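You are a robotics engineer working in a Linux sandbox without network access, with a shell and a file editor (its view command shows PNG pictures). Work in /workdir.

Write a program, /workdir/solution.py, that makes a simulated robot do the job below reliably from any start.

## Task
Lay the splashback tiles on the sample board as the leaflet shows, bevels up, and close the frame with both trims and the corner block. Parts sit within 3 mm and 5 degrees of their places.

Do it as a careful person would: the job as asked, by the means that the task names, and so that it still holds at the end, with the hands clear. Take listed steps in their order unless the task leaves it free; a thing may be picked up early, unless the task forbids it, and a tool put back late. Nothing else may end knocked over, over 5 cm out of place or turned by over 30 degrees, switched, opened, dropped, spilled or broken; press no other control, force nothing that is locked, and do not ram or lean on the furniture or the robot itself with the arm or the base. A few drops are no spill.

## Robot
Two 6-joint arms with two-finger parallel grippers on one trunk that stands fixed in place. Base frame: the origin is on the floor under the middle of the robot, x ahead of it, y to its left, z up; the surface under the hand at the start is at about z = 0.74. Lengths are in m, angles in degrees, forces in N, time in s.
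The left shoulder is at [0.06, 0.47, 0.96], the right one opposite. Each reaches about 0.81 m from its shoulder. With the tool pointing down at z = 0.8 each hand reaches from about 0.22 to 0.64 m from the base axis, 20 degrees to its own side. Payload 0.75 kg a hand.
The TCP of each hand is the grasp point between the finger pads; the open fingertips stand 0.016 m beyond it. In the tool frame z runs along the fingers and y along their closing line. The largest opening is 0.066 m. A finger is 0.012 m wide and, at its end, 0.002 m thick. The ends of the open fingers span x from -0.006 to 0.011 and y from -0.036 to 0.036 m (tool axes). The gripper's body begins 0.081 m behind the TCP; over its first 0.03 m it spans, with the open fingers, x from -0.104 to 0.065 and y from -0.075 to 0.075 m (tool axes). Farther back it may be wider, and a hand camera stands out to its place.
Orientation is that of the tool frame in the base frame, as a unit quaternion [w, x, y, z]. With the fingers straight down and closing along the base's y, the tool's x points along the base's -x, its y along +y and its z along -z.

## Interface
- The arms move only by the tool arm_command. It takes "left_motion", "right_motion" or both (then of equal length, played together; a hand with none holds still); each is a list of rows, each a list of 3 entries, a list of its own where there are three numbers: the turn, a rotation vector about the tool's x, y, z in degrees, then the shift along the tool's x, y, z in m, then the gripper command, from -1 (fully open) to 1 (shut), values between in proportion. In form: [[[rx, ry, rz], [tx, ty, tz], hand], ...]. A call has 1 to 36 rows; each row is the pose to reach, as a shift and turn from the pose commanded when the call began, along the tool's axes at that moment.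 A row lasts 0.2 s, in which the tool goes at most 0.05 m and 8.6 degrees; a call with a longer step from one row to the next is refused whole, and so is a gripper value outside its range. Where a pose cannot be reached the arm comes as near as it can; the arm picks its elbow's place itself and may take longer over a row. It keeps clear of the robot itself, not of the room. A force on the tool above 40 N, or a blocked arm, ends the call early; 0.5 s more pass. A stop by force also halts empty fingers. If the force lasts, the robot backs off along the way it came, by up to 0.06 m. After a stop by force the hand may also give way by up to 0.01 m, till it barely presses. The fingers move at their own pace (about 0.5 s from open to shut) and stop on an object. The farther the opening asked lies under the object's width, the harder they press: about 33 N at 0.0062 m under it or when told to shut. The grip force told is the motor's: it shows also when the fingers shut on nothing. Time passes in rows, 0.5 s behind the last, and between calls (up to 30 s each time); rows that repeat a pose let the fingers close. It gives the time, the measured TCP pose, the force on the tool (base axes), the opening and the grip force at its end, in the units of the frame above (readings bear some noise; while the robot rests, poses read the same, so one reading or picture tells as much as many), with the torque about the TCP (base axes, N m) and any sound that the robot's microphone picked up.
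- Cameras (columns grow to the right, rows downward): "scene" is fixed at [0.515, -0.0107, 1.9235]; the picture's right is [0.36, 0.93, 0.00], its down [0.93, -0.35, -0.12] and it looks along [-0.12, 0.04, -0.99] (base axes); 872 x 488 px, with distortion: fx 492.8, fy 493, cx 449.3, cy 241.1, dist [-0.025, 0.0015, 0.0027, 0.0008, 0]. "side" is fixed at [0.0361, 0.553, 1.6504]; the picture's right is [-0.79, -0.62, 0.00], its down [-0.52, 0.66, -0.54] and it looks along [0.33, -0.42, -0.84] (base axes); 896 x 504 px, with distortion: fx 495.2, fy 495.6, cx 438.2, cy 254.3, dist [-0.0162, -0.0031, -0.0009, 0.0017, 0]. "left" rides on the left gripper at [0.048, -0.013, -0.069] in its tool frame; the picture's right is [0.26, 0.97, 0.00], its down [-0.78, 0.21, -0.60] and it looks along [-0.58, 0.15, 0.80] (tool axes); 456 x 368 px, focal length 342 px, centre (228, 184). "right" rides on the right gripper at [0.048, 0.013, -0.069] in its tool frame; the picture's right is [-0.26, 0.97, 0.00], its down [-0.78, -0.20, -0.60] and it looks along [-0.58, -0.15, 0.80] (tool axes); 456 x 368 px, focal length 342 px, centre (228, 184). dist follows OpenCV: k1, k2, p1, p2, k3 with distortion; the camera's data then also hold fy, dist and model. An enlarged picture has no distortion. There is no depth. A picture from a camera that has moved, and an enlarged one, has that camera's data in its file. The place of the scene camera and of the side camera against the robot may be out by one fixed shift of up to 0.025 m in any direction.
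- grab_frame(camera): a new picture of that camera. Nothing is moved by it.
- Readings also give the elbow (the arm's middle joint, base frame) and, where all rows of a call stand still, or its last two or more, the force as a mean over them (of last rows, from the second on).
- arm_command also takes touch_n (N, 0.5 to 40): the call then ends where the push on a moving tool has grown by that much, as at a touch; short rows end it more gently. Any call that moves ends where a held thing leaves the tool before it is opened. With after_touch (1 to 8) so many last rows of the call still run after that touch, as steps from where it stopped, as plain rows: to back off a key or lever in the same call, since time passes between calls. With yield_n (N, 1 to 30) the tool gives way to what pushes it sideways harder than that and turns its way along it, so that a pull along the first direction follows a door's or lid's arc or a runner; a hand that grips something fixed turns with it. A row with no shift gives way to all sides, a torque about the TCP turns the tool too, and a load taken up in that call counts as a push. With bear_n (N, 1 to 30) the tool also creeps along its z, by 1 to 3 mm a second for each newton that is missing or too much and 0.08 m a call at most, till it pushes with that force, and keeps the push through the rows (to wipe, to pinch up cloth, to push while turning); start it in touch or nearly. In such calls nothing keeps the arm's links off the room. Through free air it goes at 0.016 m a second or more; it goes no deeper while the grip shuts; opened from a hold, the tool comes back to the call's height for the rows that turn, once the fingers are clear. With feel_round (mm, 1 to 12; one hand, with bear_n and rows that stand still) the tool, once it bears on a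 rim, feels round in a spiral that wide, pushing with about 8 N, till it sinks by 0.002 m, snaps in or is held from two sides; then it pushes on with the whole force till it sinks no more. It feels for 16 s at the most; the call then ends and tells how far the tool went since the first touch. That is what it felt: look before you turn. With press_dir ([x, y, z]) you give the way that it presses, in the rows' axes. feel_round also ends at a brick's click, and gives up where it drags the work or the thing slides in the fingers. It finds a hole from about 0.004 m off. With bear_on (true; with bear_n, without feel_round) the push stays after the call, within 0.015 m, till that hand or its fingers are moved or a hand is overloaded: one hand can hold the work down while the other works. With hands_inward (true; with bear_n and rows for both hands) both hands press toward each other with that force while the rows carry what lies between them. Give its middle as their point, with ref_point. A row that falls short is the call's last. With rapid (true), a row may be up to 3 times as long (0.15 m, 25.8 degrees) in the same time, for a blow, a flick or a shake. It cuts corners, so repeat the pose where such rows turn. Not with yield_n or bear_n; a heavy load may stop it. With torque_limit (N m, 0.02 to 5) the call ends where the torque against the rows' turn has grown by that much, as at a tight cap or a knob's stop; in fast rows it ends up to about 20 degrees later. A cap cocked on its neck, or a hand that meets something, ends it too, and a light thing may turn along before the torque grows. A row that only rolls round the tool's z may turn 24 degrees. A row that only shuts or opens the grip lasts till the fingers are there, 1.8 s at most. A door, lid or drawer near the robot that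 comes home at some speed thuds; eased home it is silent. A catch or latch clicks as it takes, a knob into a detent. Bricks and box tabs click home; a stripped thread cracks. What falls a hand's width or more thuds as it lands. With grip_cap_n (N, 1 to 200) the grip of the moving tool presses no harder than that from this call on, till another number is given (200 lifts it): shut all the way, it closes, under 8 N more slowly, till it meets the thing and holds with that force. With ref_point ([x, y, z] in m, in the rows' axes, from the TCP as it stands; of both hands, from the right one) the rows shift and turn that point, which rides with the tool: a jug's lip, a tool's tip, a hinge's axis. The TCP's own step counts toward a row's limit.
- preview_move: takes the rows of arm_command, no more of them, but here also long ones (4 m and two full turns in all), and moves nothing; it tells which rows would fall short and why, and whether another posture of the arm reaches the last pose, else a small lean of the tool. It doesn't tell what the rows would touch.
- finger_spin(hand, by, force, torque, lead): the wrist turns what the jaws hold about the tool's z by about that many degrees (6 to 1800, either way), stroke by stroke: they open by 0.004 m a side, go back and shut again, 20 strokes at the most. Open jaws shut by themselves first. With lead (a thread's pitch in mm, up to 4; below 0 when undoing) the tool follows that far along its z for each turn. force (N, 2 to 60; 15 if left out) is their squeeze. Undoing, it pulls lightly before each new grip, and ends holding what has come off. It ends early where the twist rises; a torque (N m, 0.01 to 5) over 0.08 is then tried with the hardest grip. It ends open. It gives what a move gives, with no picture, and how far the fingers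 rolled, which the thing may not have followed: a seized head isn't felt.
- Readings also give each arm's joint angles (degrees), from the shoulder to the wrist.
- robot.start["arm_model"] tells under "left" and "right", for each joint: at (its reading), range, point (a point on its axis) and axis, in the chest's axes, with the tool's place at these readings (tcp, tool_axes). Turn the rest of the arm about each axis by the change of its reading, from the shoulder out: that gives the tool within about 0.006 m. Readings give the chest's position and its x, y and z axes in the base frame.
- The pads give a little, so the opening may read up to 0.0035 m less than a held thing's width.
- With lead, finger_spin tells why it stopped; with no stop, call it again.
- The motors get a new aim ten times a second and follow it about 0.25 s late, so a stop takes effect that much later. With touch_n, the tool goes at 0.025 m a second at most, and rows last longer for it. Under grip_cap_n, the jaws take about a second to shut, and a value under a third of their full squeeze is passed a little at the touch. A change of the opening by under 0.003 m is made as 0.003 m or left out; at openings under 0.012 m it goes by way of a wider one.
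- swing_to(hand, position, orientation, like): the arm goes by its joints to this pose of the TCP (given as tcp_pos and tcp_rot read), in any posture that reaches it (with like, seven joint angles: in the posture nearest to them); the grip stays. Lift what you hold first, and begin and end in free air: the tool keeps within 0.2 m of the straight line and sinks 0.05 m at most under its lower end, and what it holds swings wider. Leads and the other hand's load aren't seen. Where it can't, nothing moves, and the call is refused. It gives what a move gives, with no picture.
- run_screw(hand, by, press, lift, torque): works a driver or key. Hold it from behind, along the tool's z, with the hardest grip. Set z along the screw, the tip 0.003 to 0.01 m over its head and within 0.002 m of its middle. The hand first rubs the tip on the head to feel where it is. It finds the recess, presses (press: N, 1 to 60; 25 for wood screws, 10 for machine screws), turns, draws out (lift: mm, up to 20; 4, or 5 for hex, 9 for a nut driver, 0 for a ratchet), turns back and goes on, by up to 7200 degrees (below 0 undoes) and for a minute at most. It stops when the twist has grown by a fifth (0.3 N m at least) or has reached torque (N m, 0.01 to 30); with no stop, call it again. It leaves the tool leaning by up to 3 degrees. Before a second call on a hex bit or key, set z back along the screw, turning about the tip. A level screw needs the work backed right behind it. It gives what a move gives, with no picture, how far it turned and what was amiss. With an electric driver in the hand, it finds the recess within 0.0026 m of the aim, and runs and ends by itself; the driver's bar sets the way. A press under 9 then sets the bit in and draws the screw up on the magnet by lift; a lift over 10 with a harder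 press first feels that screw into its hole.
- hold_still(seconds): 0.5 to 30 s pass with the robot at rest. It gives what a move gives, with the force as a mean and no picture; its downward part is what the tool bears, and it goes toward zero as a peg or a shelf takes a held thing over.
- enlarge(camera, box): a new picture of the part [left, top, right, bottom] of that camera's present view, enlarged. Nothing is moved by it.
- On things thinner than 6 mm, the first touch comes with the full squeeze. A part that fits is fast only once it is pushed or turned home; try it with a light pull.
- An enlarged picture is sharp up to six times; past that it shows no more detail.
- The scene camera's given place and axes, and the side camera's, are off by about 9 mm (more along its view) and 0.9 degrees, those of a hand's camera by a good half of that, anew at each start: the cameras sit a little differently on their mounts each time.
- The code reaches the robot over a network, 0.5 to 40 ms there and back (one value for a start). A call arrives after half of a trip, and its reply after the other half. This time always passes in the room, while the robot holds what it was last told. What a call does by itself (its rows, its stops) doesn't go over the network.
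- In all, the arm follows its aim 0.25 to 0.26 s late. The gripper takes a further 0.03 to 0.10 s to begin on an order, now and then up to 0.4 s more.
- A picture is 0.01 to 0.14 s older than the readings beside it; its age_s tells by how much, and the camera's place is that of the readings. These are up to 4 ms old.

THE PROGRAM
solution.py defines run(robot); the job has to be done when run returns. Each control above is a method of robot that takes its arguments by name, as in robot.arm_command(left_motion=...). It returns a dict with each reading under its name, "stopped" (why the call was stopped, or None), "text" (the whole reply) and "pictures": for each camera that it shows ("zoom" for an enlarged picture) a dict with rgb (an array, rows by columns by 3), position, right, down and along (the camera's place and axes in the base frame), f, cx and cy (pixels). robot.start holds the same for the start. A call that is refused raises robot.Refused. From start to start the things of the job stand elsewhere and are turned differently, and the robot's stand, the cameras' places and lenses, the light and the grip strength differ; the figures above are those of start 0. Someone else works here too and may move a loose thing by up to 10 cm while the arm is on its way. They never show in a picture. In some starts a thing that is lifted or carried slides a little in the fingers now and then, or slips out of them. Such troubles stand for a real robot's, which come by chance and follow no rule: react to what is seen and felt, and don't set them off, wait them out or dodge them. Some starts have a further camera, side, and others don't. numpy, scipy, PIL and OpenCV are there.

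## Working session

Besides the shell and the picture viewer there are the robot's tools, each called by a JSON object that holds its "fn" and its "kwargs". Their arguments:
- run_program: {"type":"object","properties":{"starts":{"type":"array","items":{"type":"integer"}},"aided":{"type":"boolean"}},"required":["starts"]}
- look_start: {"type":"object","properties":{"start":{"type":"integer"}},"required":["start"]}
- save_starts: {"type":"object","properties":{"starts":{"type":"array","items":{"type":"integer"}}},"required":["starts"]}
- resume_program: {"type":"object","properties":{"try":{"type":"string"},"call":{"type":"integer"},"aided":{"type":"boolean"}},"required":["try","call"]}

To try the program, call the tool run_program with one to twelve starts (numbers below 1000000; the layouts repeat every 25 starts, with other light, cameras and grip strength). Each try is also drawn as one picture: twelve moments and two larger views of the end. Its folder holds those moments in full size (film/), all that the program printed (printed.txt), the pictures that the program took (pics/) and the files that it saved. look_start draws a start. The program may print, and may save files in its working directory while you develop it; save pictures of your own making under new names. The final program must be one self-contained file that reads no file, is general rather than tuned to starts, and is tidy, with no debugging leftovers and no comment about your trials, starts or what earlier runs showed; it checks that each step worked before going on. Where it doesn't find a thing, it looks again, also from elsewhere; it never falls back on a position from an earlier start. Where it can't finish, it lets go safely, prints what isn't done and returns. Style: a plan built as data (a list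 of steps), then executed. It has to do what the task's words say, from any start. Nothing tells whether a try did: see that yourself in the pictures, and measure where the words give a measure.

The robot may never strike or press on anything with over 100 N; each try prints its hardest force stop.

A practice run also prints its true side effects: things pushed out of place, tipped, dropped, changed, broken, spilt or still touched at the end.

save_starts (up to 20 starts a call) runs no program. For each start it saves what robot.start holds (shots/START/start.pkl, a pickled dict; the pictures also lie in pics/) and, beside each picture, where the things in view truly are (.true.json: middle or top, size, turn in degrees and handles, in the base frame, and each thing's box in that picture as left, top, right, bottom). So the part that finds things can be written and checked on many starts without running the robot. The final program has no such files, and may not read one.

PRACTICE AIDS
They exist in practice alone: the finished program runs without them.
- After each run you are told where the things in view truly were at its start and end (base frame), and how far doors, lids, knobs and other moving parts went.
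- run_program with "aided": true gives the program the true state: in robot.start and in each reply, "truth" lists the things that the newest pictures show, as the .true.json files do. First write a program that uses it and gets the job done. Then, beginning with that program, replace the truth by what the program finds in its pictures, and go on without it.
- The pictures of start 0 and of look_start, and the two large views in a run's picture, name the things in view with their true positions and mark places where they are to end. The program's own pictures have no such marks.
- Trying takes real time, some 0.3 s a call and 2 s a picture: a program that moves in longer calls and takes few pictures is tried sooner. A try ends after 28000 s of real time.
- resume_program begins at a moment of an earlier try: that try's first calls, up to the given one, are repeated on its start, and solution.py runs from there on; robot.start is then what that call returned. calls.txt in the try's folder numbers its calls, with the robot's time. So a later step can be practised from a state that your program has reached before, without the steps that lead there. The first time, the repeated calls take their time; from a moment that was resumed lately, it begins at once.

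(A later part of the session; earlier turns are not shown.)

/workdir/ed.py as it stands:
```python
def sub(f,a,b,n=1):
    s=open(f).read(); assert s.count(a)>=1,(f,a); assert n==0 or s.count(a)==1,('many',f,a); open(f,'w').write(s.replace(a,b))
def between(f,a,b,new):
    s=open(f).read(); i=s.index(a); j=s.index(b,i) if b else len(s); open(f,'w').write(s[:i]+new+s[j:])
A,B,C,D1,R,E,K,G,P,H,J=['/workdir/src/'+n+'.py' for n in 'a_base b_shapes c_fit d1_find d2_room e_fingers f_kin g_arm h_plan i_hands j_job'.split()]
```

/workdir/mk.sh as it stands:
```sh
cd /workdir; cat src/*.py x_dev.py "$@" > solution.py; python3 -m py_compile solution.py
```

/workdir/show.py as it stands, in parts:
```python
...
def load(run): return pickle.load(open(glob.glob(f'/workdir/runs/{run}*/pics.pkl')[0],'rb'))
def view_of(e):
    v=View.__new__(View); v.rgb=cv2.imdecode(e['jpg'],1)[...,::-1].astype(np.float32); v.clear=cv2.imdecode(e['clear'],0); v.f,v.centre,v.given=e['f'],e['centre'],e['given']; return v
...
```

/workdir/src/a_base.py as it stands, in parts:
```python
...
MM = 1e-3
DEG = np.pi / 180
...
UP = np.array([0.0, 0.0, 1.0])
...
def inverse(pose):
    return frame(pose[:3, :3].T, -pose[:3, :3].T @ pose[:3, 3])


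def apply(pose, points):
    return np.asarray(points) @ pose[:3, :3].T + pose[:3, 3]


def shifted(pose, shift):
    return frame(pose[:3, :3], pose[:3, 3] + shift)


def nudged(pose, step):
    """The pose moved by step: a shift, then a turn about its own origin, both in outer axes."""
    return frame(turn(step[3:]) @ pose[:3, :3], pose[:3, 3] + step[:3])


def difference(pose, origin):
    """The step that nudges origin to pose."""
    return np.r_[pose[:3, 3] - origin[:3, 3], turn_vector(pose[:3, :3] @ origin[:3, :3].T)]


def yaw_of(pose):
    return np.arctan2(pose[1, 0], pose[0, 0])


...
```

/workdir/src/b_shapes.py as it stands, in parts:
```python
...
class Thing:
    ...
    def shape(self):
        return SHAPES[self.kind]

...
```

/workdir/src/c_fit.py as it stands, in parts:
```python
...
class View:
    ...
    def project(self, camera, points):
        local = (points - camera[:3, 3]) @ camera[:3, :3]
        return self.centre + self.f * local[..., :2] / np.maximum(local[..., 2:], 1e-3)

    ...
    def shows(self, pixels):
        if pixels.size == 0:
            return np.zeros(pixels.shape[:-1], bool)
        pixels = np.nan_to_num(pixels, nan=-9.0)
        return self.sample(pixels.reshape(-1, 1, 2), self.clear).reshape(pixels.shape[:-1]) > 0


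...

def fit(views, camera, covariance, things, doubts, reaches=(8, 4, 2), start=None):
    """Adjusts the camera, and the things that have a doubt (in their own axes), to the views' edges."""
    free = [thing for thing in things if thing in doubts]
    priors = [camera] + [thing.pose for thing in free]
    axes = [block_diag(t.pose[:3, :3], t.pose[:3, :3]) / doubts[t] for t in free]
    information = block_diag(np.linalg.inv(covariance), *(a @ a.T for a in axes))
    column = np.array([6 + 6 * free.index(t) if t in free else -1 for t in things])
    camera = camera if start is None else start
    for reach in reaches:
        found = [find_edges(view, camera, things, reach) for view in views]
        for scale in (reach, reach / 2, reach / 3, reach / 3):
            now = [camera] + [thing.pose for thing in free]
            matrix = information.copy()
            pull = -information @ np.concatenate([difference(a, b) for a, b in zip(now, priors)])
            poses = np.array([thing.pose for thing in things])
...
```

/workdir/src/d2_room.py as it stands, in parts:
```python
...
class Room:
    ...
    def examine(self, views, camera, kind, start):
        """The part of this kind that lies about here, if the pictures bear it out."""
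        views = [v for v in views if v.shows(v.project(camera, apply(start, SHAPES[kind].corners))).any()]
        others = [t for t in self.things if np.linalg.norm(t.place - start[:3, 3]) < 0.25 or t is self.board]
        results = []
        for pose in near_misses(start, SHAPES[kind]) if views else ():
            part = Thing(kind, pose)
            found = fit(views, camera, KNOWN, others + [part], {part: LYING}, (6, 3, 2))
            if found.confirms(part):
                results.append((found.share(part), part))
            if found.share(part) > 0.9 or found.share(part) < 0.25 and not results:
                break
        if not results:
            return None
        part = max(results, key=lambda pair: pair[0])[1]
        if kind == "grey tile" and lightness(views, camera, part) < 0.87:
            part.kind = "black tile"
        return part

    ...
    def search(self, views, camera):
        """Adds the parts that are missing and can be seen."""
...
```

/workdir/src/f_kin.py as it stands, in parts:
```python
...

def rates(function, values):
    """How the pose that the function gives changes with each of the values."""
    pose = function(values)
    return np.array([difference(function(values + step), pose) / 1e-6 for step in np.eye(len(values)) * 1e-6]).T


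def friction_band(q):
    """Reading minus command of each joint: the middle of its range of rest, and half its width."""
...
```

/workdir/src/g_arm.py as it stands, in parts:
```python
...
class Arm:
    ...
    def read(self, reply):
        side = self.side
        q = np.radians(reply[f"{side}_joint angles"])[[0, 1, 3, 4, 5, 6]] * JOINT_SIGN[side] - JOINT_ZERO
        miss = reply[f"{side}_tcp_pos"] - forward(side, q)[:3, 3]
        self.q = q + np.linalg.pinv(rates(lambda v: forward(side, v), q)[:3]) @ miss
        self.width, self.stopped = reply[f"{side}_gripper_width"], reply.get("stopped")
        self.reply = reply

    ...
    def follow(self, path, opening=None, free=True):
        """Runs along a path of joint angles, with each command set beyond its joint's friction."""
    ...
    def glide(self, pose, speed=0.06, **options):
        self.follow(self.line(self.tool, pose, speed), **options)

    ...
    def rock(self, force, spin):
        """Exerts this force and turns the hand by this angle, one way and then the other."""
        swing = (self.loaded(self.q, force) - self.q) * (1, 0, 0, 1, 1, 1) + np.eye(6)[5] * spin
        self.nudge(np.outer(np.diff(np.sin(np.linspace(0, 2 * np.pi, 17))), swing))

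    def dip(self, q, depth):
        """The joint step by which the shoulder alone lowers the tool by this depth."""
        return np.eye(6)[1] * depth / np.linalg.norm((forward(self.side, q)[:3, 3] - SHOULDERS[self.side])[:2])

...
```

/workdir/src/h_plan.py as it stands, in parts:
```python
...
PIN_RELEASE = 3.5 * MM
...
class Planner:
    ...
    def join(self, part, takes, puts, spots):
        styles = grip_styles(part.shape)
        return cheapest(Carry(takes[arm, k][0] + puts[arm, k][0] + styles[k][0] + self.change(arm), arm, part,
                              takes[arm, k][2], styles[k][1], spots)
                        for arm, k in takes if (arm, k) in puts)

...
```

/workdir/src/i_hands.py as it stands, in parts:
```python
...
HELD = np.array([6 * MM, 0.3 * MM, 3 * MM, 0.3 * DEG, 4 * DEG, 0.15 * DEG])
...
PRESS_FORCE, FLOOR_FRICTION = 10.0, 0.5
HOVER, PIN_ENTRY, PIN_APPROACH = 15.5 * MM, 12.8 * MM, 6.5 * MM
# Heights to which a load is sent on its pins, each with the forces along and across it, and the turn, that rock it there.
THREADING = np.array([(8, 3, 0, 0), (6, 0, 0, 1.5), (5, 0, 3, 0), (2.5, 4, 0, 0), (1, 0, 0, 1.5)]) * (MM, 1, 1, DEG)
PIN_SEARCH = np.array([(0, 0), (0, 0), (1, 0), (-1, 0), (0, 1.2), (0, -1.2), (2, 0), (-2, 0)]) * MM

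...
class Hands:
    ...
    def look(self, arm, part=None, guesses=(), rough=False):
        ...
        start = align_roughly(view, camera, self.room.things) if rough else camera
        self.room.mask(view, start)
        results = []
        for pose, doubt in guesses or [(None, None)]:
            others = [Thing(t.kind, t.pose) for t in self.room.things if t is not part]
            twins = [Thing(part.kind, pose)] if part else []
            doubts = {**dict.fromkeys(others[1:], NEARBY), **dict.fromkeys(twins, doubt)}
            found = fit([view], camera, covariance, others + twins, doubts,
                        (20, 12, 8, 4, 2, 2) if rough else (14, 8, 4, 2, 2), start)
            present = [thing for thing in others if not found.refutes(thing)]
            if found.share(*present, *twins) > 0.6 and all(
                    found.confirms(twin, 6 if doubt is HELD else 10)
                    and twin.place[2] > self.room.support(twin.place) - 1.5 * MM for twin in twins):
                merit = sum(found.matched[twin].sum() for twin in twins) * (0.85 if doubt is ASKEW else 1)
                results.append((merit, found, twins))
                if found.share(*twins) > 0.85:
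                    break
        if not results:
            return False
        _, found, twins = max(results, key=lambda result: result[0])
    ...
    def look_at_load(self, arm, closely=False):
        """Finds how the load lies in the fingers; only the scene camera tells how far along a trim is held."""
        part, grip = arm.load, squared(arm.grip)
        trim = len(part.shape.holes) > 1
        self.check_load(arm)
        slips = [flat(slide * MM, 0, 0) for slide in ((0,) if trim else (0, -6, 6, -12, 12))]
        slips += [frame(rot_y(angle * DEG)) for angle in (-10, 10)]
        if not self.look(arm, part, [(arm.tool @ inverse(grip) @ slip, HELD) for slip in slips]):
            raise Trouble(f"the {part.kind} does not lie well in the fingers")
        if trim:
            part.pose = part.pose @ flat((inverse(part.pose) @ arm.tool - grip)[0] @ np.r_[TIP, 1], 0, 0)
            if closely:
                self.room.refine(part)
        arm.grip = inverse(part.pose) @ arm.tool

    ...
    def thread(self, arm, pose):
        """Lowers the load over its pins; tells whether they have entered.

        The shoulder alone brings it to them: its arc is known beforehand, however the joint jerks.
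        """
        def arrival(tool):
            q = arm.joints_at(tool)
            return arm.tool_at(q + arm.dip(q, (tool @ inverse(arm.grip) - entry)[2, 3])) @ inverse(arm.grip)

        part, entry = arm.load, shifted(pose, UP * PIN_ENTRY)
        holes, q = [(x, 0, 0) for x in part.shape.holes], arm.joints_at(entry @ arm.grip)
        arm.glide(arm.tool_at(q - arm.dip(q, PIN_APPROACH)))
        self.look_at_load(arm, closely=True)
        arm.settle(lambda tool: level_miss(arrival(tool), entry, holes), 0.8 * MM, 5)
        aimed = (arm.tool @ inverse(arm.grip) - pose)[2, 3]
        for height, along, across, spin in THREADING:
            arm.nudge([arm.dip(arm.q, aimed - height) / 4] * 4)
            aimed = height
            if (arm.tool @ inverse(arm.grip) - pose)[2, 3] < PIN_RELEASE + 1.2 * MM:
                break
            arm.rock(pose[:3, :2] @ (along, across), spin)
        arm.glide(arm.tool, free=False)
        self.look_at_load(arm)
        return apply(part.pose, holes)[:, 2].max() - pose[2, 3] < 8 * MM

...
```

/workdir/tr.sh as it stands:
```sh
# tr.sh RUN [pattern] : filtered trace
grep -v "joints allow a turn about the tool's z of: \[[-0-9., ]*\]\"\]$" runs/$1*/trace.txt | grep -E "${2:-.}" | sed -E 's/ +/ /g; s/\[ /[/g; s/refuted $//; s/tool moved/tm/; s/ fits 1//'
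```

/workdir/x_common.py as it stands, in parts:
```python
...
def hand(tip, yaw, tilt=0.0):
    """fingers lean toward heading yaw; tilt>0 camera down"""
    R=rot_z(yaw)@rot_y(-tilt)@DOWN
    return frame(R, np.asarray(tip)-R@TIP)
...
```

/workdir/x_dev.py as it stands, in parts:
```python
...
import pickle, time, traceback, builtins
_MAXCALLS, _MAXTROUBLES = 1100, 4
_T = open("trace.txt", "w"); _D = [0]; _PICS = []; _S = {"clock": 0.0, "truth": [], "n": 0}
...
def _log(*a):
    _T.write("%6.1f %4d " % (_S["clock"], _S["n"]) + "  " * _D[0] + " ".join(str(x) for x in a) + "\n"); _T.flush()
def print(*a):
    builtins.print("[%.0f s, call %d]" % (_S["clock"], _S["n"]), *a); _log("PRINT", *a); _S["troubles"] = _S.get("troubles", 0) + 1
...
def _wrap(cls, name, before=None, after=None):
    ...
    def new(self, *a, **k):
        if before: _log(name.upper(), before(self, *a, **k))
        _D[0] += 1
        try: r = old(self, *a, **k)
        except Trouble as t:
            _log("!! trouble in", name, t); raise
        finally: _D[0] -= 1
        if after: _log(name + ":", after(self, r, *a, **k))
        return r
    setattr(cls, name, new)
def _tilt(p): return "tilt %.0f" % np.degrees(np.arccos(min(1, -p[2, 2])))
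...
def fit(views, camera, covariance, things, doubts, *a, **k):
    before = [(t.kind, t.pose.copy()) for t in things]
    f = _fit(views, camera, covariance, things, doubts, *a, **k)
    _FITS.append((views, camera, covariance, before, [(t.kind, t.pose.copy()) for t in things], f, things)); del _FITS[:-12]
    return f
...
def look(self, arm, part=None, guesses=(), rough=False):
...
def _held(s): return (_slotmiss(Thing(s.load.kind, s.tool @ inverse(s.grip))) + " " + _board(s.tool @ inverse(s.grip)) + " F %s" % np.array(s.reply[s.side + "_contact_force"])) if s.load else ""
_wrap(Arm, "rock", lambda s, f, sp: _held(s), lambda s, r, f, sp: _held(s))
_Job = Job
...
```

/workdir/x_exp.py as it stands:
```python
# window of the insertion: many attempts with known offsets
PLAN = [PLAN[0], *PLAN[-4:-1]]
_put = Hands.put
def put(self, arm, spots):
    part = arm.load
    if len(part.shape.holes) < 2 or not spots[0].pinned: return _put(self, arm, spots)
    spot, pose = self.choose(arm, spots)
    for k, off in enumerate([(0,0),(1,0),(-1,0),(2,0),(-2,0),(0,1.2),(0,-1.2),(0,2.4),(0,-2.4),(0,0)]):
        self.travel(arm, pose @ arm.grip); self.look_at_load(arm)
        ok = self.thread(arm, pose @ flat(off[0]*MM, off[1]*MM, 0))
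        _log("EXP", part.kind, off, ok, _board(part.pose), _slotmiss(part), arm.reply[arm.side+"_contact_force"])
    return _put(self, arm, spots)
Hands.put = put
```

```bash
cd /workdir && cat > /tmp/e.py <<'EOF'
import sys; sys.path.insert(0,'/workdir')
from ed import *
sub(C, '''def fit(views, camera, covariance, things, doubts, reaches=(8, 4, 2), start=None):
    """Adjusts the camera, and the things that have a doubt (in their own axes), to the views' edges."""
''', '''def fit(views, camera, covariance, things, doubts, reaches=(8, 4, 2), start=None, carried=False):
    """Adjusts the camera, and the things that have a doubt (in their own axes), to the views' edges.

    If the last thing is carried along with the camera, its doubt is that of its place in the hand.
    """
''')
sub(C, '''    column = np.array([6 + 6''', '''    if carried:
        link = np.eye(len(information))
        link[-6:, :6] = -rates(lambda step: nudged(camera, step) @ inverse(camera) @ priors[-1], np.zeros(6))
        information = link.T @ information @ link
    column = np.array([6 + 6''')
sub(K, '''def rates(function, values):
    """How the pose that the function gives changes with each of the values."""
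    pose = function(values)
    return np.array([difference(function(values + step), pose) / 1e-6 for step in np.eye(len(values)) * 1e-6]).T


''', '')
sub(A, '''def yaw_of(pose):''', '''def rates(function, values):
    """How the pose that the function gives changes with each of the values."""
    pose = function(values)
    return np.array([difference(function(values + step), pose) / 1e-6 for step in np.eye(len(values)) * 1e-6]).T


def yaw_of(pose):''')
sub(H, '''        results = []
        for pose, doubt in guesses or''', '''        results, carried = [], part is not None and part is arm.load
        for pose, doubt in guesses or''')
sub(H, '(14, 8, 4, 2, 2), start)', '(14, 8, 4, 2, 2), start, carried)')
sub(H, '6 if doubt is HELD else 10', '6 if carried else 10')
sub(H, '''            part.pose = arm.tool @ arm.mount @ inverse(found.camera) @ twins[0].pose if part is arm.load \\
                else twins[0].pose
''', '''            part.pose = arm.tool @ arm.mount @ inverse(found.camera) @ twins[0].pose if carried else twins[0].pose
''')
sub(H, '''        if not self.look(arm, part, [(arm.tool @ inverse(grip) @ slip, HELD) for slip in slips]):''',
'''        doubt = HELD * (1, 1, 1, 1, min(part.shape.size[0] / 0.05, 1), 1)
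        if not self.look(arm, part, [(arm.tool @ inverse(grip) @ slip, doubt) for slip in slips]):''')
between(H, '        aimed = (arm.tool @ inverse(arm.grip) - pose)[2, 3]', '    def put(self, arm, spots):', '''        q, start = arm.q, height()
        for depth in start - np.array([6, 3]) * MM:
            if height() > PIN_ENTERED:
                arm.follow(np.linspace(arm.q, q + arm.dip(q, depth), 6)[1:], free=False)
        if height() > PIN_ENTERED:
            return False
        for depth, force, spin in ROCKING:
            arm.glide(shifted(pose, UP * (PIN_RELEASE - depth)) @ arm.grip, 0.03, free=False)
            if height() < PIN_RELEASE + 1.2 * MM:
                break
            arm.rock(pose[:3, 0] * force, spin)
        arm.glide(arm.tool, free=False)
        self.look_at_load(arm)
        return (np.abs(apply(part.pose, holes) - apply(pose, holes)) < np.array([3.5, 3.5, 8]) * MM).all()

''')
sub(H, '''        part, entry = arm.load, shifted(pose, UP * PIN_ENTRY)''', '''        def height():
            return (arm.tool @ inverse(arm.grip) - pose)[2, 3]

        part, entry = arm.load, shifted(pose, UP * PIN_ENTRY)''')
between(H, '# Heights to which a load', 'PIN_SEARCH = ', '''# How far below its release a load is sent on its pins, with the force along it and the turn that rock it there.
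ROCKING = np.array([(0, 3, 0), (1.5, 0, 1.5), (3, 4, 0), (4, 0, 2)]) * (MM, 1, DEG)
''')
sub(H, 'HOVER, PIN_ENTRY, PIN_APPROACH = 15.5 * MM, 12.8 * MM, 6.5 * MM', 'HOVER, PIN_ENTRY, PIN_ENTERED, PIN_APPROACH = 15.5 * MM, 12.8 * MM, 10.3 * MM, 6.5 * MM')
X='/workdir/x_dev.py'
sub(X, '_wrap(Arm, "rock"', '_wrap(Arm, "follow", None, lambda s, r, *a, **k: _held(s) if s.load and len(s.load.shape.holes) else "-")\n_wrap(Arm, "rock"')
sub(X, '        if after: _log(name + ":", after(self, r, *a, **k))', '        if after:\n            t = after(self, r, *a, **k)\n            if not (isinstance(t, str) and t == "-"): _log(name + ":", t)')
sub('/workdir/x_exp.py', '[(0,0),(1,0),(-1,0),(2,0),(-2,0),(0,1.2),(0,-1.2),(0,2.4),(0,-2.4),(0,0)]', '[(0,0),(0,0),(1,0),(-1,0),(0,1),(0,-1),(0,0),(0,0)]')
EOF
python3 /tmp/e.py && bash mk.sh x_exp.py
```

```text
(no output)
```

{"fn": "run_program", "kwargs": {"starts": [5]}}

```text
start 5: the program ran to its end; ended at 334 s after 324 calls; force stops 0; side effects: none; picture: runs/020_start5/film.png
truly, at the start (base frame, m): black tile middle [0.302, 0.31, 0.745], turned -3.0 degrees; black tile middle [0.38, 0.182, 0.745], turned -87.0 degrees; black tile middle [0.391, -0.38, 0.745], turned 80.0 degrees; grey half tile middle [0.378, -0.275, 0.745], turned 143.0 degrees; grey tile middle [0.285, 0.185, 0.745], turned 117.0 degrees; grey tile middle [0.452, 0.378, 0.745], turned -91.0 degrees; grey half tile middle [0.639, -0.275, 0.745], turned 169.0 degrees; black tile middle [0.576, 0.26, 0.745], turned -170.0 degrees; green tile middle [0.278, -0.575, 0.745], turned 69.0 degrees; black tile middle [0.602, 0.406, 0.745], turned 95.0 degrees; grey half tile middle [0.381, -0.497, 0.745], turned -154.0 degrees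; grey tile middle [0.315, 0.456, 0.745], turned 162.0 degrees; grey tile middle [0.461, 0.23, 0.745], turned -98.0 degrees; grey half tile middle [0.516, -0.492, 0.745], turned 24.0 degrees; short oak trim middle [0.56, -0.372, 0.747], turned 178.0 degrees; long oak trim middle [0.272, -0.102, 0.747], turned -95.0 degrees
truly, at the end (base frame, m): black tile middle [0.302, 0.31, 0.745], turned -3.0 degrees; black tile middle [0.38, 0.182, 0.745], turned -87.0 degrees; black tile middle [0.391, -0.38, 0.745], turned 80.0 degrees; grey half tile middle [0.378, -0.275, 0.745], turned 143.0 degrees; grey tile middle [0.285, 0.185, 0.745], turned 117.0 degrees; grey tile middle [0.452, 0.378, 0.745], turned -91.0 degrees; grey half tile middle [0.639, -0.275, 0.745], turned 169.0 degrees; black tile middle [0.576, 0.26, 0.745], turned -170.0 degrees; green tile middle [0.278, -0.575, 0.745], turned 69.0 degrees; black tile middle [0.602, 0.406, 0.745], turned 95.0 degrees; grey half tile middle [0.381, -0.497, 0.745], turned -154.0 degrees; grey tile middle [0.315, 0.456, 0.745], turned 162.0 degrees; grey tile middle [0.461, 0.23, 0.745], turned -98.0 degrees; grey half tile middle [0.516, -0.492, 0.745], turned 24.0 degrees; short oak trim middle [0.465, -0.207, 0.759], turned 180.0 degrees; long oak trim middle [0.357, -0.05, 0.759], turned -90.0 degrees
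[334 s, call 324] Not done: the black tile in row 1, place 1; the black tile in row 1, place 2; the black tile in row 1, place 3; the half tile in row 2, place 1; the grey tile in row 2, place 2; the grey tile in row 2, place 3; the half tile in row 2, place 4; the black tile in row 3, place 1; the green tile in row 3, place 2; the black tile in row 3, place 3; the half tile in row 4, place 1; the grey tile in row 4, place 2; the grey tile in row 4, place 3; the half tile in row 4, place 4.
cpu 25 s
```

```bash
cd /workdir && cat > thr.py <<'EOF'
import sys,re,glob
t=open(glob.glob('runs/%s*/trace.txt'%sys.argv[1])[0]).read().split('\n')
cur=None
for l in t:
    if 'hole#' in l:
        if cur is None: cur=[]
        cur.append(re.sub(r'.*hole#\d+ ','h',l).replace(' ]',']').replace('[ ','['))
    elif cur is not None:
        if 'settle x' in l: cur.append(re.sub(r'.*settle (x\d).*-> ',r'\1',l).replace('[ ','['))
        elif 'follow:' in l or 'rock:' in l:
            m=re.search(r'slot(\[.*?\]).*F \[(.*)\]',l); cur.append(('R' if 'rock' in l else '')+re.sub(' +',' ',m.group(1)).replace('[ ','[')+'%.0f'%float(m.group(2).split()[2]))
        elif 'thread:' in l or 'trouble' in l:
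            print(l.split()[0],re.sub(' +',' ',' '.join(cur)),l.split()[-1]); cur=None
    if 'EXP' in l: print('   ^',re.sub(' +',' ',l[l.index('EXP')+4:l.index('slot')]))
EOF
python3 thr.py 020; bash tr.sh 020 'CARRY|take|bear'
```

```text
131.3 h[0.8 0.] h[1.5 0.2] x1[-0.1 -0.3 -0.3 -0.3] [-0.4 -0.4 10.3]7 [-0.1 -0. 3.7]3 [-0.2 -0. 3.7]-2 True
   ^ long trim (0, 0) True b(-207.0 -148.9 15.6 | -0.2 -0.1 89.9) 
138.3 h[0. 0.2] h[-0.5 0.] x1[-0.5 0.7 -0.3 0.7] [-0.2 -0.4 7.7]2 [-0.3 -0.1 3. ]2 [-0.3 -0.1 2.9]-0 True
   ^ long trim (0, 0) True b(-207.1 -149.0 14.4 | -0.0 -0.4 90.1) 
145.3 h[0.2 0.2] h[-0.5 0.2] x1[-0.3 -0.7 -0.3 -0.7] [-0.4 -0.2 8.4]2 [0.7 0.6 4.4]3 [0.6 0.6 4.4]-1 True
   ^ long trim (1, 0) True b(-206.1 -148.3 15.9 | -0.2 0.2 89.9) 
152.1 h[0.2 0.5] h[0.2 0.2] x1[0.3 -0.2 -0.1 -0.2] [-1.3 -0.6 10.9]7 [-1.3 -0.5 10.9]10 False
   ^ long trim (-1, 0) False b(-206.0 -147.4 31.4 | -0.7 -0.9 90.3) 
160.6 h[0. 0.5] h[0.2 0.2] x1[-0.3 -0.2 -0. -0.2] [-1. -0.6 10.6]5 [-0.7 -0.3 6.7]3 [0. 0.7 3.6]2 [-0.2 0.4 3.8]-1 True
   ^ long trim (0, 1) True b(-206.8 -148.5 15.5 | -0.2 -0.3 90.1) 
170.6 h[-0.2 0.2] h[-1. 0.5] x5[0.8 0.5 0.9 0.4] [-0.3 -0.4 8. ]2 [0.6 0.2 4.1]1 [0.3 0.2 4.3]-1 True
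   ^ long trim (0, -1) True b(-206.2 -148.8 15.8 | 0.3 0.9 89.9) 
179.3 h[0.5 0.5] h[0.2 0.5] x3[0.1 -0. 0.6 -0. ] [-0.8 -0. 9.6]4 [-0.4 0. 1.1]1 [-0.4 0. 1. ]-1 True
   ^ long trim (0, 0) True b(-206.6 -148.9 12.1 | -0.1 -0.0 90.2) 
187.1 h[0. 0.2] h[0. 0.5] x0[-0.2 -0.4 -0.7 -0.4] [-0.7 -0.8 10.4]6 [-0.2 -0.3 7.7]2 [-0.3 -0.2 3.1]3 [-0.3 -0.2 3. ]-2 True
   ^ long trim (0, 0) True b(-207.0 -149.0 15.2 | 0.1 -0.6 90.1) 
196.0 h[0. 0.8] h[0.5 1.] x3[0.4 -0.1 0.7 -0.1] [-0.9 -0.1 8.3]4 [-0.6 0.3 3.4]2 [-0.6 0.1 2.3]-4 True
240.6 h[0.5 0.5] hNone x0[0.1 0.4 0. 0.1] [-0.3 -0.4 8.4]2 [-0.3 -0.3 2.1]2 [-0.3 -0.3 2.2]-2 True
   ^ short trim (0, 0) True b(-99.8 -306.1 13.8 | 0.3 -0.1 0.1) 
247.8 h[0.5 0.5] hNone x1[0.5 -0.1 0.5 0.4] [0.3 -0.4 10.1]5 [0.3 0.1 4. ]3 [-0. 0. 3.4]-3 True
   ^ short trim (0, 0) True b(-99.7 -306.3 14.6 | 0.3 0.4 0.0) 
254.2 h[0. 0.8] hNone x0[-0.2 0.1 -0.2 -0. ] [-0.2 -0.2 8.8]3 [0.7 0.7 3.3]2 [0.3 0.6 3. ]-0 True
   ^ short trim (1, 0) True b(-99.2 -305.7 14.8 | 0.2 -0.5 0.3) 
262.5 h[0. 0.5] hNone x3[0. 0.1 0. -0.1] [-0.5 -0.5 11.9]8 [-0. -0.4 11.7]12 False
   ^ short trim (-1, 0) False b(-98.8 -304.9 31.0 | 0.3 -0.5 0.3) 
268.8 h[0. 0.5] hNone x0[-0.1 -0.1 -0.1 -0.7] [-0.5 -0.5 8.9]3 [0.2 0.9 3.7]2 [0.3 0.9 3.7]-1 True
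   ^ short trim (0, 1) True b(-99.2 -305.1 15.5 | 0.1 -0.3 0.1) 
276.8 h[0. 0.2] hNone x0[0.3 0.5 0.3 -0. ] [-0.5 -0.8 10.5]6 [-0.4 -0.5 10.2]10 [-0.3 -0.4 2.8]2 [-0.7 -0.6 3.4]-1 True
   ^ short trim (0, -1) True b(-100.1 -306.6 14.8 | -0.4 -0.2 0.1) 
285.5 h[0. 0.] hNone x1[0. -0.4 0. 0.1] [-0.6 -0.6 10.8]6 [-0.4 -0.5 6.7]3 [0.6 0.1 4. ]3 [0.6 0.1 4. ]-2 True
   ^ short trim (0, 0) True b(-98.9 -305.7 15.7 | -0.0 -0.4 -0.2) 
292.1 h[0. 0.5] hNone x0[0.8 0.5 0.8 0.4] [-0.2 -0.2 9.3]3 [0.2 -0.3 2.8]1 [-0. -0. 3.1]-2 True
   ^ short trim (0, 0) True b(-99.6 -306.1 15.0 | 0.2 -0.1 -0.0) 
299.9 h[0. 0.2] hNone x0[-0.2 -0.3 -0.2 0.2] [-1. -0.8 10.9]6 [-0.6 -0.2 5.5]2 [0.2 0.6 4. ]-4 [-0.4 -0.2 3.6]-2 True
 72.7 45 CARRY right corner block [467.4 -322.7 740. ] cost 0.6 tilt 0 off 0 spots 1
 87.2 52 take: width 15.0 miss [-2.5 -1.3 -1.6] rot [-0.2 0.2 0.1] F [-1.3 -0.9 5.1]
 116.0 73 bear_on: height 0.2
 116.0 73 CARRY right long trim [272.2 -109.9 740. ] cost 0.1 tilt 0 off 0 spots 1
 122.7 78 take: width 15.0 miss [0.7 1. -0.7] rot [0.1 -0. -0.2] F [-1.6 -1.8 4.3]
 213.6 195 bear_on: height 0.4
 222.8 201 bear_on: height 0.2
 222.8 201 CARRY right short trim [557.3 -383.4 740. ] cost 0.0 tilt 0 off 0 spots 1
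 232.9 206 take: width 15.0 miss [0. 0.9 -0.9] rot [-0.1 0.1 0.3] F [3.5 -0.6 5.6]
 318.5 314 bear_on: height 0.5
 327.2 320 bear_on: height 0.1
```

```bash
cd /workdir && sed -i 's/_MAXCALLS, _MAXTROUBLES = 1100, 4/_MAXCALLS, _MAXTROUBLES = 1800, 8/' x_dev.py && bash mk.sh
```

```text
(no output)
```

{"fn": "run_program", "kwargs": {"starts": [12]}}

```text
start 12: the program ran to its end; ended at 1240 s after 792 calls; force stops 1, the hardest at 40 N; side effects: none; picture: runs/021_start12/film.png
truly, at the start (base frame, m): black tile middle [0.238, 0.506, 0.745], turned -61.0 degrees; black tile middle [0.353, 0.312, 0.745], turned -96.0 degrees; black tile middle [0.248, -0.191, 0.745], turned -131.0 degrees; grey half tile middle [0.346, -0.26, 0.745], turned 167.0 degrees; grey tile middle [0.238, 0.356, 0.745], turned 159.0 degrees; grey tile middle [0.445, 0.446, 0.745], turned 65.0 degrees; grey half tile middle [0.439, -0.338, 0.745], turned -124.0 degrees; black tile middle [0.535, 0.34, 0.745], turned -174.0 degrees; green tile middle [0.234, -0.335, 0.745], turned 95.0 degrees; black tile middle [0.695, 0.365, 0.745], turned 102.0 degrees; grey half tile middle [0.5, -0.461, 0.745], turned -10.0 degrees; grey tile middle [0.355, 0.469, 0.745], turned -85.0 degrees; grey tile middle [0.436, 0.281, 0.745], turned -89.0 degrees; grey half tile middle [0.43, -0.204, 0.745], turned 156.0 degrees; short oak trim middle [0.614, -0.299, 0.747], turned 69.0 degrees; long oak trim middle [0.225, 0.146, 0.747], turned -98.0 degrees
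truly, at the end (base frame, m): black tile middle [0.392, 0.149, 0.757], turned -90.0 degrees; black tile middle [0.49, 0.051, 0.757], turned 90.0 degrees; black tile middle [0.49, -0.049, 0.757], turned 90.0 degrees; grey half tile middle [0.342, -0.074, 0.757], turned 90.0 degrees; grey tile middle [0.342, 0.0, 0.757], turned -90.0 degrees; grey tile middle [0.441, 0.001, 0.757], turned -90.0 degrees; grey half tile middle [0.341, 0.174, 0.757], turned 0.0 degrees; black tile middle [0.49, 0.15, 0.757], turned 90.0 degrees; green tile middle [0.392, 0.05, 0.757], turned -90.0 degrees; black tile middle [0.392, -0.049, 0.757], turned 90.0 degrees; grey half tile middle [0.441, 0.174, 0.757], turned 0.0 degrees; grey tile middle [0.342, 0.099, 0.757], turned -89.0 degrees; grey tile middle [0.441, 0.101, 0.757], turned -90.0 degrees; grey half tile middle [0.441, -0.073, 0.757], turned -180.0 degrees; short oak trim middle [0.614, -0.299, 0.747], turned 69.0 degrees; long oak trim middle [0.225, 0.146, 0.747], turned -98.0 degrees
[145 s, call 82] Trouble: the left arm was stopped: stopped in row 1 (left hand): the force on the tool passed its limit at 40 N (the readings are from after the stop); the commanded pose is now the measured one.
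[178 s, call 101] Trouble: the left arm was stopped: stopped in row 36 (left hand): the held thing left the tool; the commanded pose is now the measured one.
[179 s, call 103] While letting go: the black tile is not held.
[1209 s, call 739] Trouble: the corner block does not lie well in the fingers.
[1229 s, call 756] Trouble: no corner block is seen.
[1229 s, call 765] Trouble: no corner block is seen.
[1229 s, call 774] Trouble: no corner block is seen.
[1229 s, call 783] Trouble: no corner block is seen.
[1229 s, call 792] Trouble: no corner block is seen.
[1229 s, call 792] Not done: the corner block on the corner pin; the long trim on the near pins; the short trim on the right pins.
cpu 112 s
```

```bash
cd /workdir && bash tr.sh 021 | awk '$1>125 && $1<200' | cut -c1-230; echo ......; bash tr.sh 021 | awk '$1>1185' | cut -c1-260 | head -40
```

```text
 125.1 72 glide: miss [0.8 -3.1 3.3] rot [-0.5 -0.3 -0.1] F [8.8 -12.5 -4.1]
 125.9 73 settle x1 [3.9] -> [0.]
 127.2 74 glide: miss [-2.2 -0.5 -0.9] rot [-0.1 0.2 0. ] F [0.3 -0.4 -4.5]
 133.3 77 survey: pics to #25; 17 parts, missing []; laid: 0:0.8,0.8/-0.0
 133.3 77 DO ('lay', ['the black tile in row 1, place 2'])
 133.3 77 CARRY left black tile [356.8 297.3 740. ] cost 1.1 tilt 12 off 0 spots 46
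 141.1 79 look#26 True share 0.98 of 300 tm [0.1 -0.2 0.9] [-0.2 0.1 -0.1] black tile [58. 21.] [58. 25.] vs guess [-0.1 -0.1 -0. -0. -0. -0. ] b(-161.5 112.7 0.0 | 0.0 -0.0 83.7) 
 141.1 79 TAKE 
 142.6 80 settle x0 [1.1 -0.6] -> [1.1 -0.6]
 144.2 81 glide: miss [2. -0.5 8.4] rot [-0.1 -0.6 -0.8] F [-7.8 5.7 23.9]
 145.2 82 TEXT ['stopped in row 1 (left hand): the force on the tool passed its limit at 40 N (the readings are from after the stop); the commanded pose is now the measured one']
 145.2 82 !! trouble in descend the left arm was stopped: stopped in row 1 (left hand): the force on the tool passed its limit at 40 N (the readings are from after the stop); the commanded pose is now the measured one
 145.2 82 !! trouble in take the left arm was stopped: stopped in row 1 (left hand): the force on the tool passed its limit at 40 N (the readings are from after the stop); the commanded pose is now the measured one
 145.2 82 !! trouble in carry the left arm was stopped: stopped in row 1 (left hand): the force on the tool passed its limit at 40 N (the readings are from after the stop); the commanded pose is now the measured one
 145.2 82 PRINT Trouble: the left arm was stopped: stopped in row 1 (left hand): the force on the tool passed its limit at 40 N (the readings are from after the stop); the commanded pose is now the measured one.
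 145.2 82 LET_GO 
 155.6 95 survey: pics to #35; 17 parts, missing []; laid: 0:0.8,0.8/-0.1
 155.6 95 CARRY left black tile [331.1 261.2 740. ] cost 1.2 tilt 12 off 0 spots 46
 164.8 97 look#36 True share 0.96 of 368 tm [0. -0.6 0. ] [-0. -0.1 0.1] black tile [58. 19.] [58. 23.] vs guess [-0.1 -0.4 -0. 0. -0. -0.1] b(-186.9 76.2 0.0 | 0.0 -0.0 83.6) 
 164.8 97 TAKE 
 166.3 98 settle x0 [1.2 -1.7] -> [1.2 -1.7]
 167.9 99 glide: miss [0.4 -0.7 -0.9] rot [-0. -0.3 0.3] F [1.3 -1.2 2.5]
 167.9 99 descend: miss [0.4 -0.7 -0.9] rot [-0. -0.3 0.3] F [1.3 -1.2 2.5]
 169.0 100 set_fingers: asked 40.1 width 48.4 force 25.3
 169.0 100 take: width 48.4 miss [0.3 -0.7 -1.1] rot [-0. -0.3 0.3] F [1.2 0.6 4.5]
 169.0 100 PUT 
 177.5 101 TEXT ['stopped in row 36 (left hand): the held thing left the tool; the commanded pose is now the measured one']
 177.5 101 !! trouble in follow the left arm was stopped: stopped in row 36 (left hand): the held thing left the tool; the commanded pose is now the measured one
 177.5 101 !! trouble in put the left arm was stopped: stopped in row 36 (left hand): the held thing left the tool; the commanded pose is now the measured one
 177.5 101 !! trouble in carry the left arm was stopped: stopped in row 36 (left hand): the held thing left the tool; the commanded pose is now the measured one
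 177.5 101 PRINT Trouble: the left arm was stopped: stopped in row 36 (left hand): the held thing left the tool; the commanded pose is now the measured one.
 177.5 101 LET_GO 
 179.4 103 PRINT While letting go: the black tile is not held.
 185.1 114 survey: pics to #45; 17 parts, missing []; laid: 0:0.8,0.8/-0.0
 185.1 114 CARRY left black tile [455.1 60.4 751.6] cost 0.9 tilt 12 off 0 spots 46
 193.1 116 look#46 True fits 8 share 0.85 of 364 tm [-0.7 -0.1 -0.4] [0.2 -0.1 -0.1] black tile [58. 24.] [58. 26.] vs guess [1.3 -1.3 4.6 3. -11.3 -0.2] b(-59.3 -124.3 16.2 | 11.7 -0.3 -73.1) slot[-34.1 24.6 4.6] max 49.9 
 193.1 116 TAKE 
 195.3 117 settle x0 [-1.6 -2.2] -> [-1.6 -2.2]
 196.7 118 glide: miss [-0.9 -2.5 0.9] rot [-0.3 -0.3 -0.2] F [0.5 -1.6 1.6]
 196.7 118 descend: miss [-0.9 -2.5 0.9] rot [-0.3 -0.3 -0.2] F [0.5 -1.6 1.6]
 197.8 119 set_fingers: asked 40.1 width 48.4 force 25.3
 197.8 119 take: width 48.4 miss [-0.9 -2.1 0.4] rot [-0.2 -0.3 0.1] F [-2.2 3.2 3.9]
 197.8 119 PUT 
......
1194.3 732 look#197 True share 1.00 of 28 tm [0.2 -0.1 -0.1] [0. -0. -0.] corner block [12. 16.] [12. 16.] vs guess [-0. -0.2 0. -0. -0. -0.1] b(-176.5 -537.5 -0.0 | 0.0 0.0 -18.5) 
1194.3 732 TAKE 
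1195.8 733 settle x0 [1.7 1.1] -> [1.7 1.1]
1197.2 734 glide: miss [-0.2 -0.7 0.8] rot [0.1 -0.1 -0.2] F [0.1 1.9 3. ]
1197.2 734 descend: miss [-0.2 -0.7 0.8] rot [0.1 -0.1 -0.2] F [0.1 1.9 3. ]
1198.3 735 set_fingers: asked 6.5 width 15.0 force 23.1
1198.3 735 take: width 15.0 miss [-0.4 -0.9 0.7] rot [0.1 -0.1 -0.3] F [-2.2 -1.1 3.8]
1198.3 735 PUT 
1204.1 736 follow: slot[-1.7 0.8 27.6] max 27.6 b(-208.7 -305.0 39.2 | -0.1 0.0 90.1) F [-3.2 -4.6 1. ]
1204.1 737 look#198 True share 0.90 of 192 tm [0.3 0.3 -0. ] [-0.1 0. 0. ] corner block [2. 14.] [2. 15.] vs guess [0.3 -1. 1.6 0.1 0.1 0.1] b(-208.4 -306.0 40.7 | -0.0 -0.0 90.2) slot[-1.4 -0.2 29.1] max 29.1 
1209.0 738 follow: slot[1.1 1.4 16.1] max 16.3 b(-205.9 -304.4 27.7 | -0.6 0.6 -179.9) F [0.2 3.2 1.2]
1209.0 738 glide: miss [-0.6 -1. -3.4] rot [-0.1 -0.1 0.1] F [0.2 3.2 1.2]
1209.0 739 look#199 False fits 7 share 0.90 of 97 tm [-0.2 -0.2 0.1] [0.1 -0. -0. ] corner block [0. 9.] [2. 14.] vs guess [-2.5 -1.6 13. -0.1 1. -89.9] b(-208.4 -306.0 40.7 | -0.0 -0.0 90.2) slot[-1.4 -0.2 29.1] max 29.1 
1209.0 739 !! trouble in thread the corner block does not lie well in the fingers
1209.0 739 !! trouble in put the corner block does not lie well in the fingers
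1209.0 739 !! trouble in carry the corner block does not lie well in the fingers
1209.0 739 PRINT Trouble: the corner block does not lie well in the fingers.
1209.0 739 LET_GO 
1211.0 740 follow: slot[1.6 2.4 29.2] max 29.4 b(-205.4 -303.4 40.8 | -0.9 0.7 -179.8) F [-0.4 0.1 -4.1]
1217.6 742 follow: b(-241.0 -185.6 37.7 | 0.1 0.1 60.5) F [-4.2 -9.9 0.7]
1219.8 743 follow: b(-240.7 -185.7 1.1 | -0.0 0.2 60.5) F [1. 3.2 8.3]
1219.8 743 glide: miss [0.3 -0.1 1.1] rot [-0.1 -0. -0.1] F [1. 3.2 8.3]
1221.8 744 set_fingers: asked 22.5 width 23.1 force 0.0
1228.7 756 survey: pics to #208; 16 parts, missing ['corner block']; laid: 0:0.9,0.7/-0.0 1:0.9,0.8/-0.0 2:0.8,-0.2/-0.0 3:1.2,0.9/-0.2 4:1.2,1.3/0.0 5:1.2,0.2/-0.0 6:1.2,0.6/0.0 7:1.2,0.2/0.1 8:1.2,0.5/-0.0 9:1.2,-0.1/0.1 10:0.5,0.8/0.0 11:1.1,-0.0/0.7 12:1.1
1228.7 756 PRINT Trouble: no corner block is seen.
1228.7 756 LET_GO 
1228.7 765 survey: pics to #217; 16 parts, missing ['corner block']; laid: 0:0.9,0.7/-0.0 1:0.9,0.8/-0.0 2:0.8,-0.2/-0.0 3:1.2,0.9/-0.1 4:1.2,1.3/0.0 5:1.2,0.2/-0.0 6:1.2,0.6/-0.0 7:1.2,0.2/0.1 8:1.2,0.5/-0.0 9:1.2,-0.1/0.1 10:0.5,0.8/0.0 11:1.1,-0.0/0.7 12:1.
1228.7 765 PRINT Trouble: no corner block is seen.
1228.7 765 LET_GO 
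1228.7 774 survey: pics to #226; 16 parts, missing ['corner block']; laid: 0:0.9,0.7/-0.0 1:0.9,0.8/-0.0 2:0.8,-0.2/-0.0 3:1.2,0.9/-0.1 4:1.2,1.3/0.0 5:1.2,0.2/-0.0 6:1.2,0.6/-0.0 7:1.2,0.2/0.1 8:1.2,0.5/-0.0 9:1.2,-0.1/0.1 10:0.5,0.8/0.0 11:1.1,-0.0/0.7 12:1.
1228.7 774 PRINT Trouble: no corner block is seen.
1228.7 774 LET_GO 
1228.7 783 survey: pics to #235; 16 parts, missing ['corner block']; laid: 0:0.9,0.7/-0.0 1:0.9,0.8/-0.0 2:0.8,-0.2/-0.0 3:1.2,0.9/-0.1 4:1.2,1.3/0.0 5:1.2,0.2/-0.0 6:1.2,0.6/0.0 7:1.2,0.1/0.1 8:1.2,0.5/-0.0 9:1.2,-0.1/0.1 10:0.5,0.8/0.0 11:1.1,-0.0/0.7 12:1.1
1228.7 783 PRINT Trouble: no corner block is seen.
1228.7 783 LET_GO 
1228.7 792 survey: pics to #244; 16 parts, missing ['corner block']; laid: 0:0.9,0.7/-0.0 1:0.9,0.8/0.0 2:0.8,-0.2/-0.0 3:1.2,0.9/-0.1 4:1.2,1.3/0.0 5:1.2,0.2/-0.0 6:1.2,0.6/0.0 7:1.2,0.1/0.1 8:1.2,0.5/-0.0 9:1.2,-0.1/0.1 10:0.5,0.8/0.0 11:1.1,-0.0/0.7 12:1.1,
1228.7 792 PRINT Trouble: no corner block is seen.
1228.7 792 LET_GO 
1228.7 792 LET_GO 
1228.7 792 PRINT Not done: the corner block on the corner pin; the long trim on the near pins; the short trim on the right pins.
```

View /workdir/runs/021_start12/film.png

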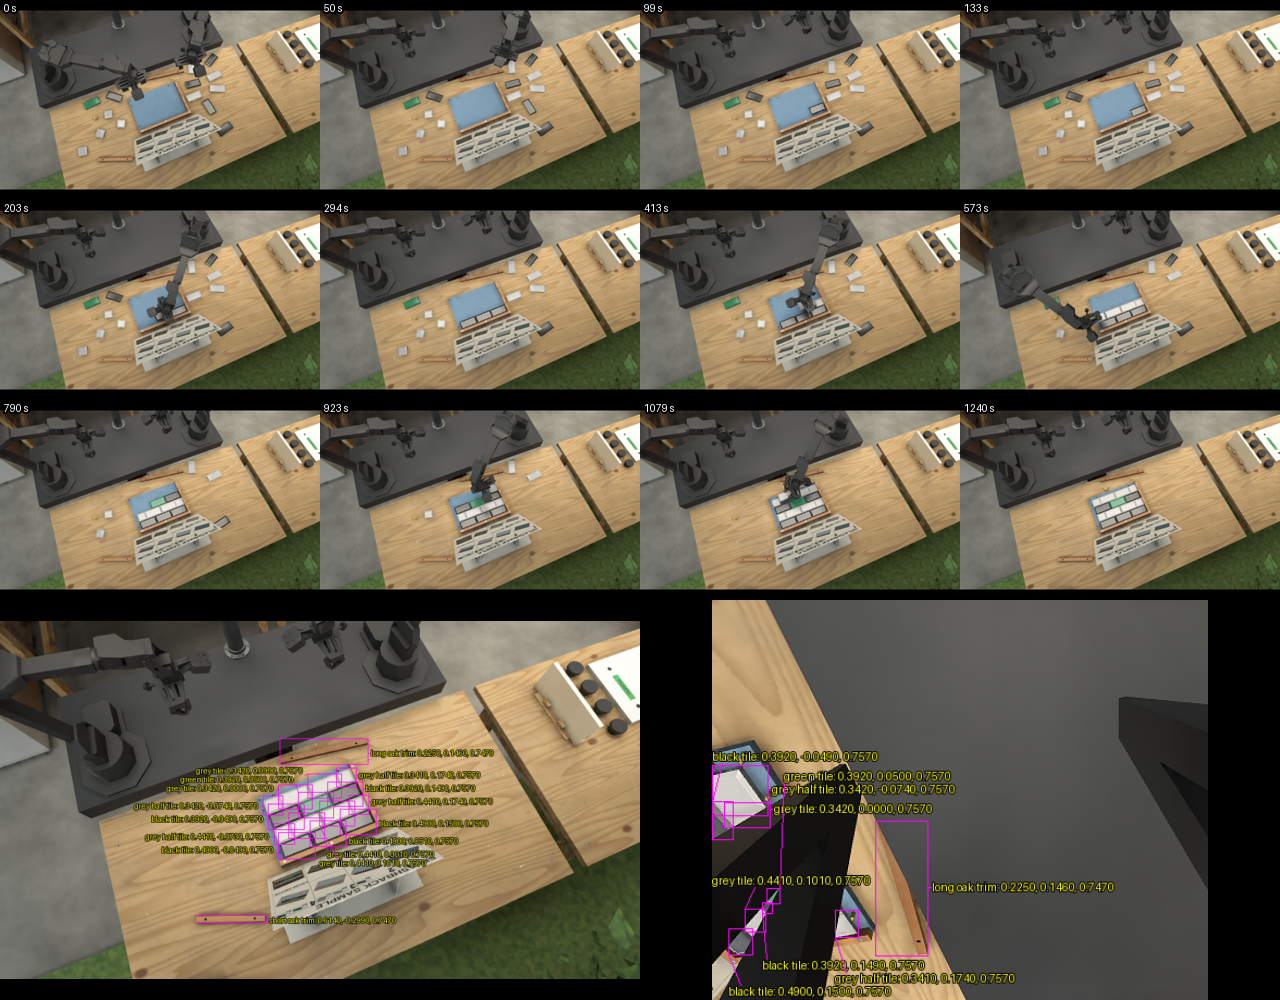

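```bash
cd /workdir && cat show.py && python3 show.py 021 198 199 199r && python3 - <<'EOF'
import sys; sys.path.insert(0,'/workdir')
from show import *
L=load('021')
ims=[]
for n in range(200,209):
    e=L[n]; v=view_of(e); p=v.project(e['camera'],np.array([.274,.014,.75]))
    if v.shows(p[None])[0]:
        x,y=p.astype(int); im=v.rgb[max(y-70,0):y+70,max(x-90,0):x+90,::-1].astype(np.uint8); print(n,p,v.f); ims.append(cv2.resize(im,(540,420),interpolation=cv2.INTER_CUBIC))
cv2.imwrite('v/b.jpg',np.hstack(ims))
EOF
```

```text
# python3 show.py rundir i j k ...  -> v/a.jpg  (overlay of logged looks; suffix b = before fit, r = raw)
from devlib import *
import sys
def load(run): return pickle.load(open(glob.glob(f'/workdir/runs/{run}*/pics.pkl')[0],'rb'))
def view_of(e):
    v=View.__new__(View); v.rgb=cv2.imdecode(e['jpg'],1)[...,::-1].astype(np.float32); v.clear=cv2.imdecode(e['clear'],0); v.f,v.centre,v.given=e['f'],e['centre'],e['given']; return v
def wire(v,camera,things,sc,box):
    x0,y0,x1,y1=box
    im=cv2.resize(np.ascontiguousarray(v.rgb[y0:y1,x0:x1,::-1]).astype(np.uint8),None,fx=sc,fy=sc,interpolation=cv2.INTER_CUBIC)
    for k,t in enumerate(things):
        for s in t.shape.solids:
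            for j in (1,2):
                P=s.points[:,j]
                if np.isnan(P).any(): continue
                for p in v.project(camera,apply(t.pose,P)):
                    cv2.circle(im,tuple(np.int32(np.round(((p-(x0,y0)+0.5)*sc-0.5)*16)).tolist()),18,[(0,255,255),(0,255,0),(0,0,255),(255,255,0),(255,0,255)][k%5],-1,cv2.LINE_AA,4)
    return im
if __name__=='__main__':
    L=load(sys.argv[1]); ims=[]
    for a in sys.argv[2:]:
        e=L[int(a.rstrip('br'))]; v=view_of(e); b=a.endswith('b')
        sc=(1.5 if len(sys.argv)<7 else 1) if v.rgb.shape[1]<500 else 0.8
        if a.endswith('r'): im=cv2.resize(v.rgb[...,::-1].astype(np.uint8),None,fx=sc,fy=sc,interpolation=cv2.INTER_CUBIC)
        else: im=overlay(v,e['camera0' if b else 'camera'],[Thing(*t) for t in e['before' if b else 'after']],2,sc)
        cv2.putText(im,a+' '+e['tag'],(4,16),0,0.55,(0,255,255),1); ims.append(im)
    h=max(i.shape[0] for i in ims); w=max(i.shape[1] for i in ims); c=min(len(ims),max(1,1400//w))
    ims=[np.pad(i,((0,h-i.shape[0]),(0,w-i.shape[1]),(0,0))) for i in ims]; ims+=[ims[0]*0]*(-len(ims)%c)
    cv2.imwrite('v/a.jpg',np.vstack([np.hstack(ims[k:k+c]) for k in range(0,len(ims),c)]),[1,88])
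203 [321.92 363.9 ] 1491.8
204 [321.25  19.  ] 1497.0
```

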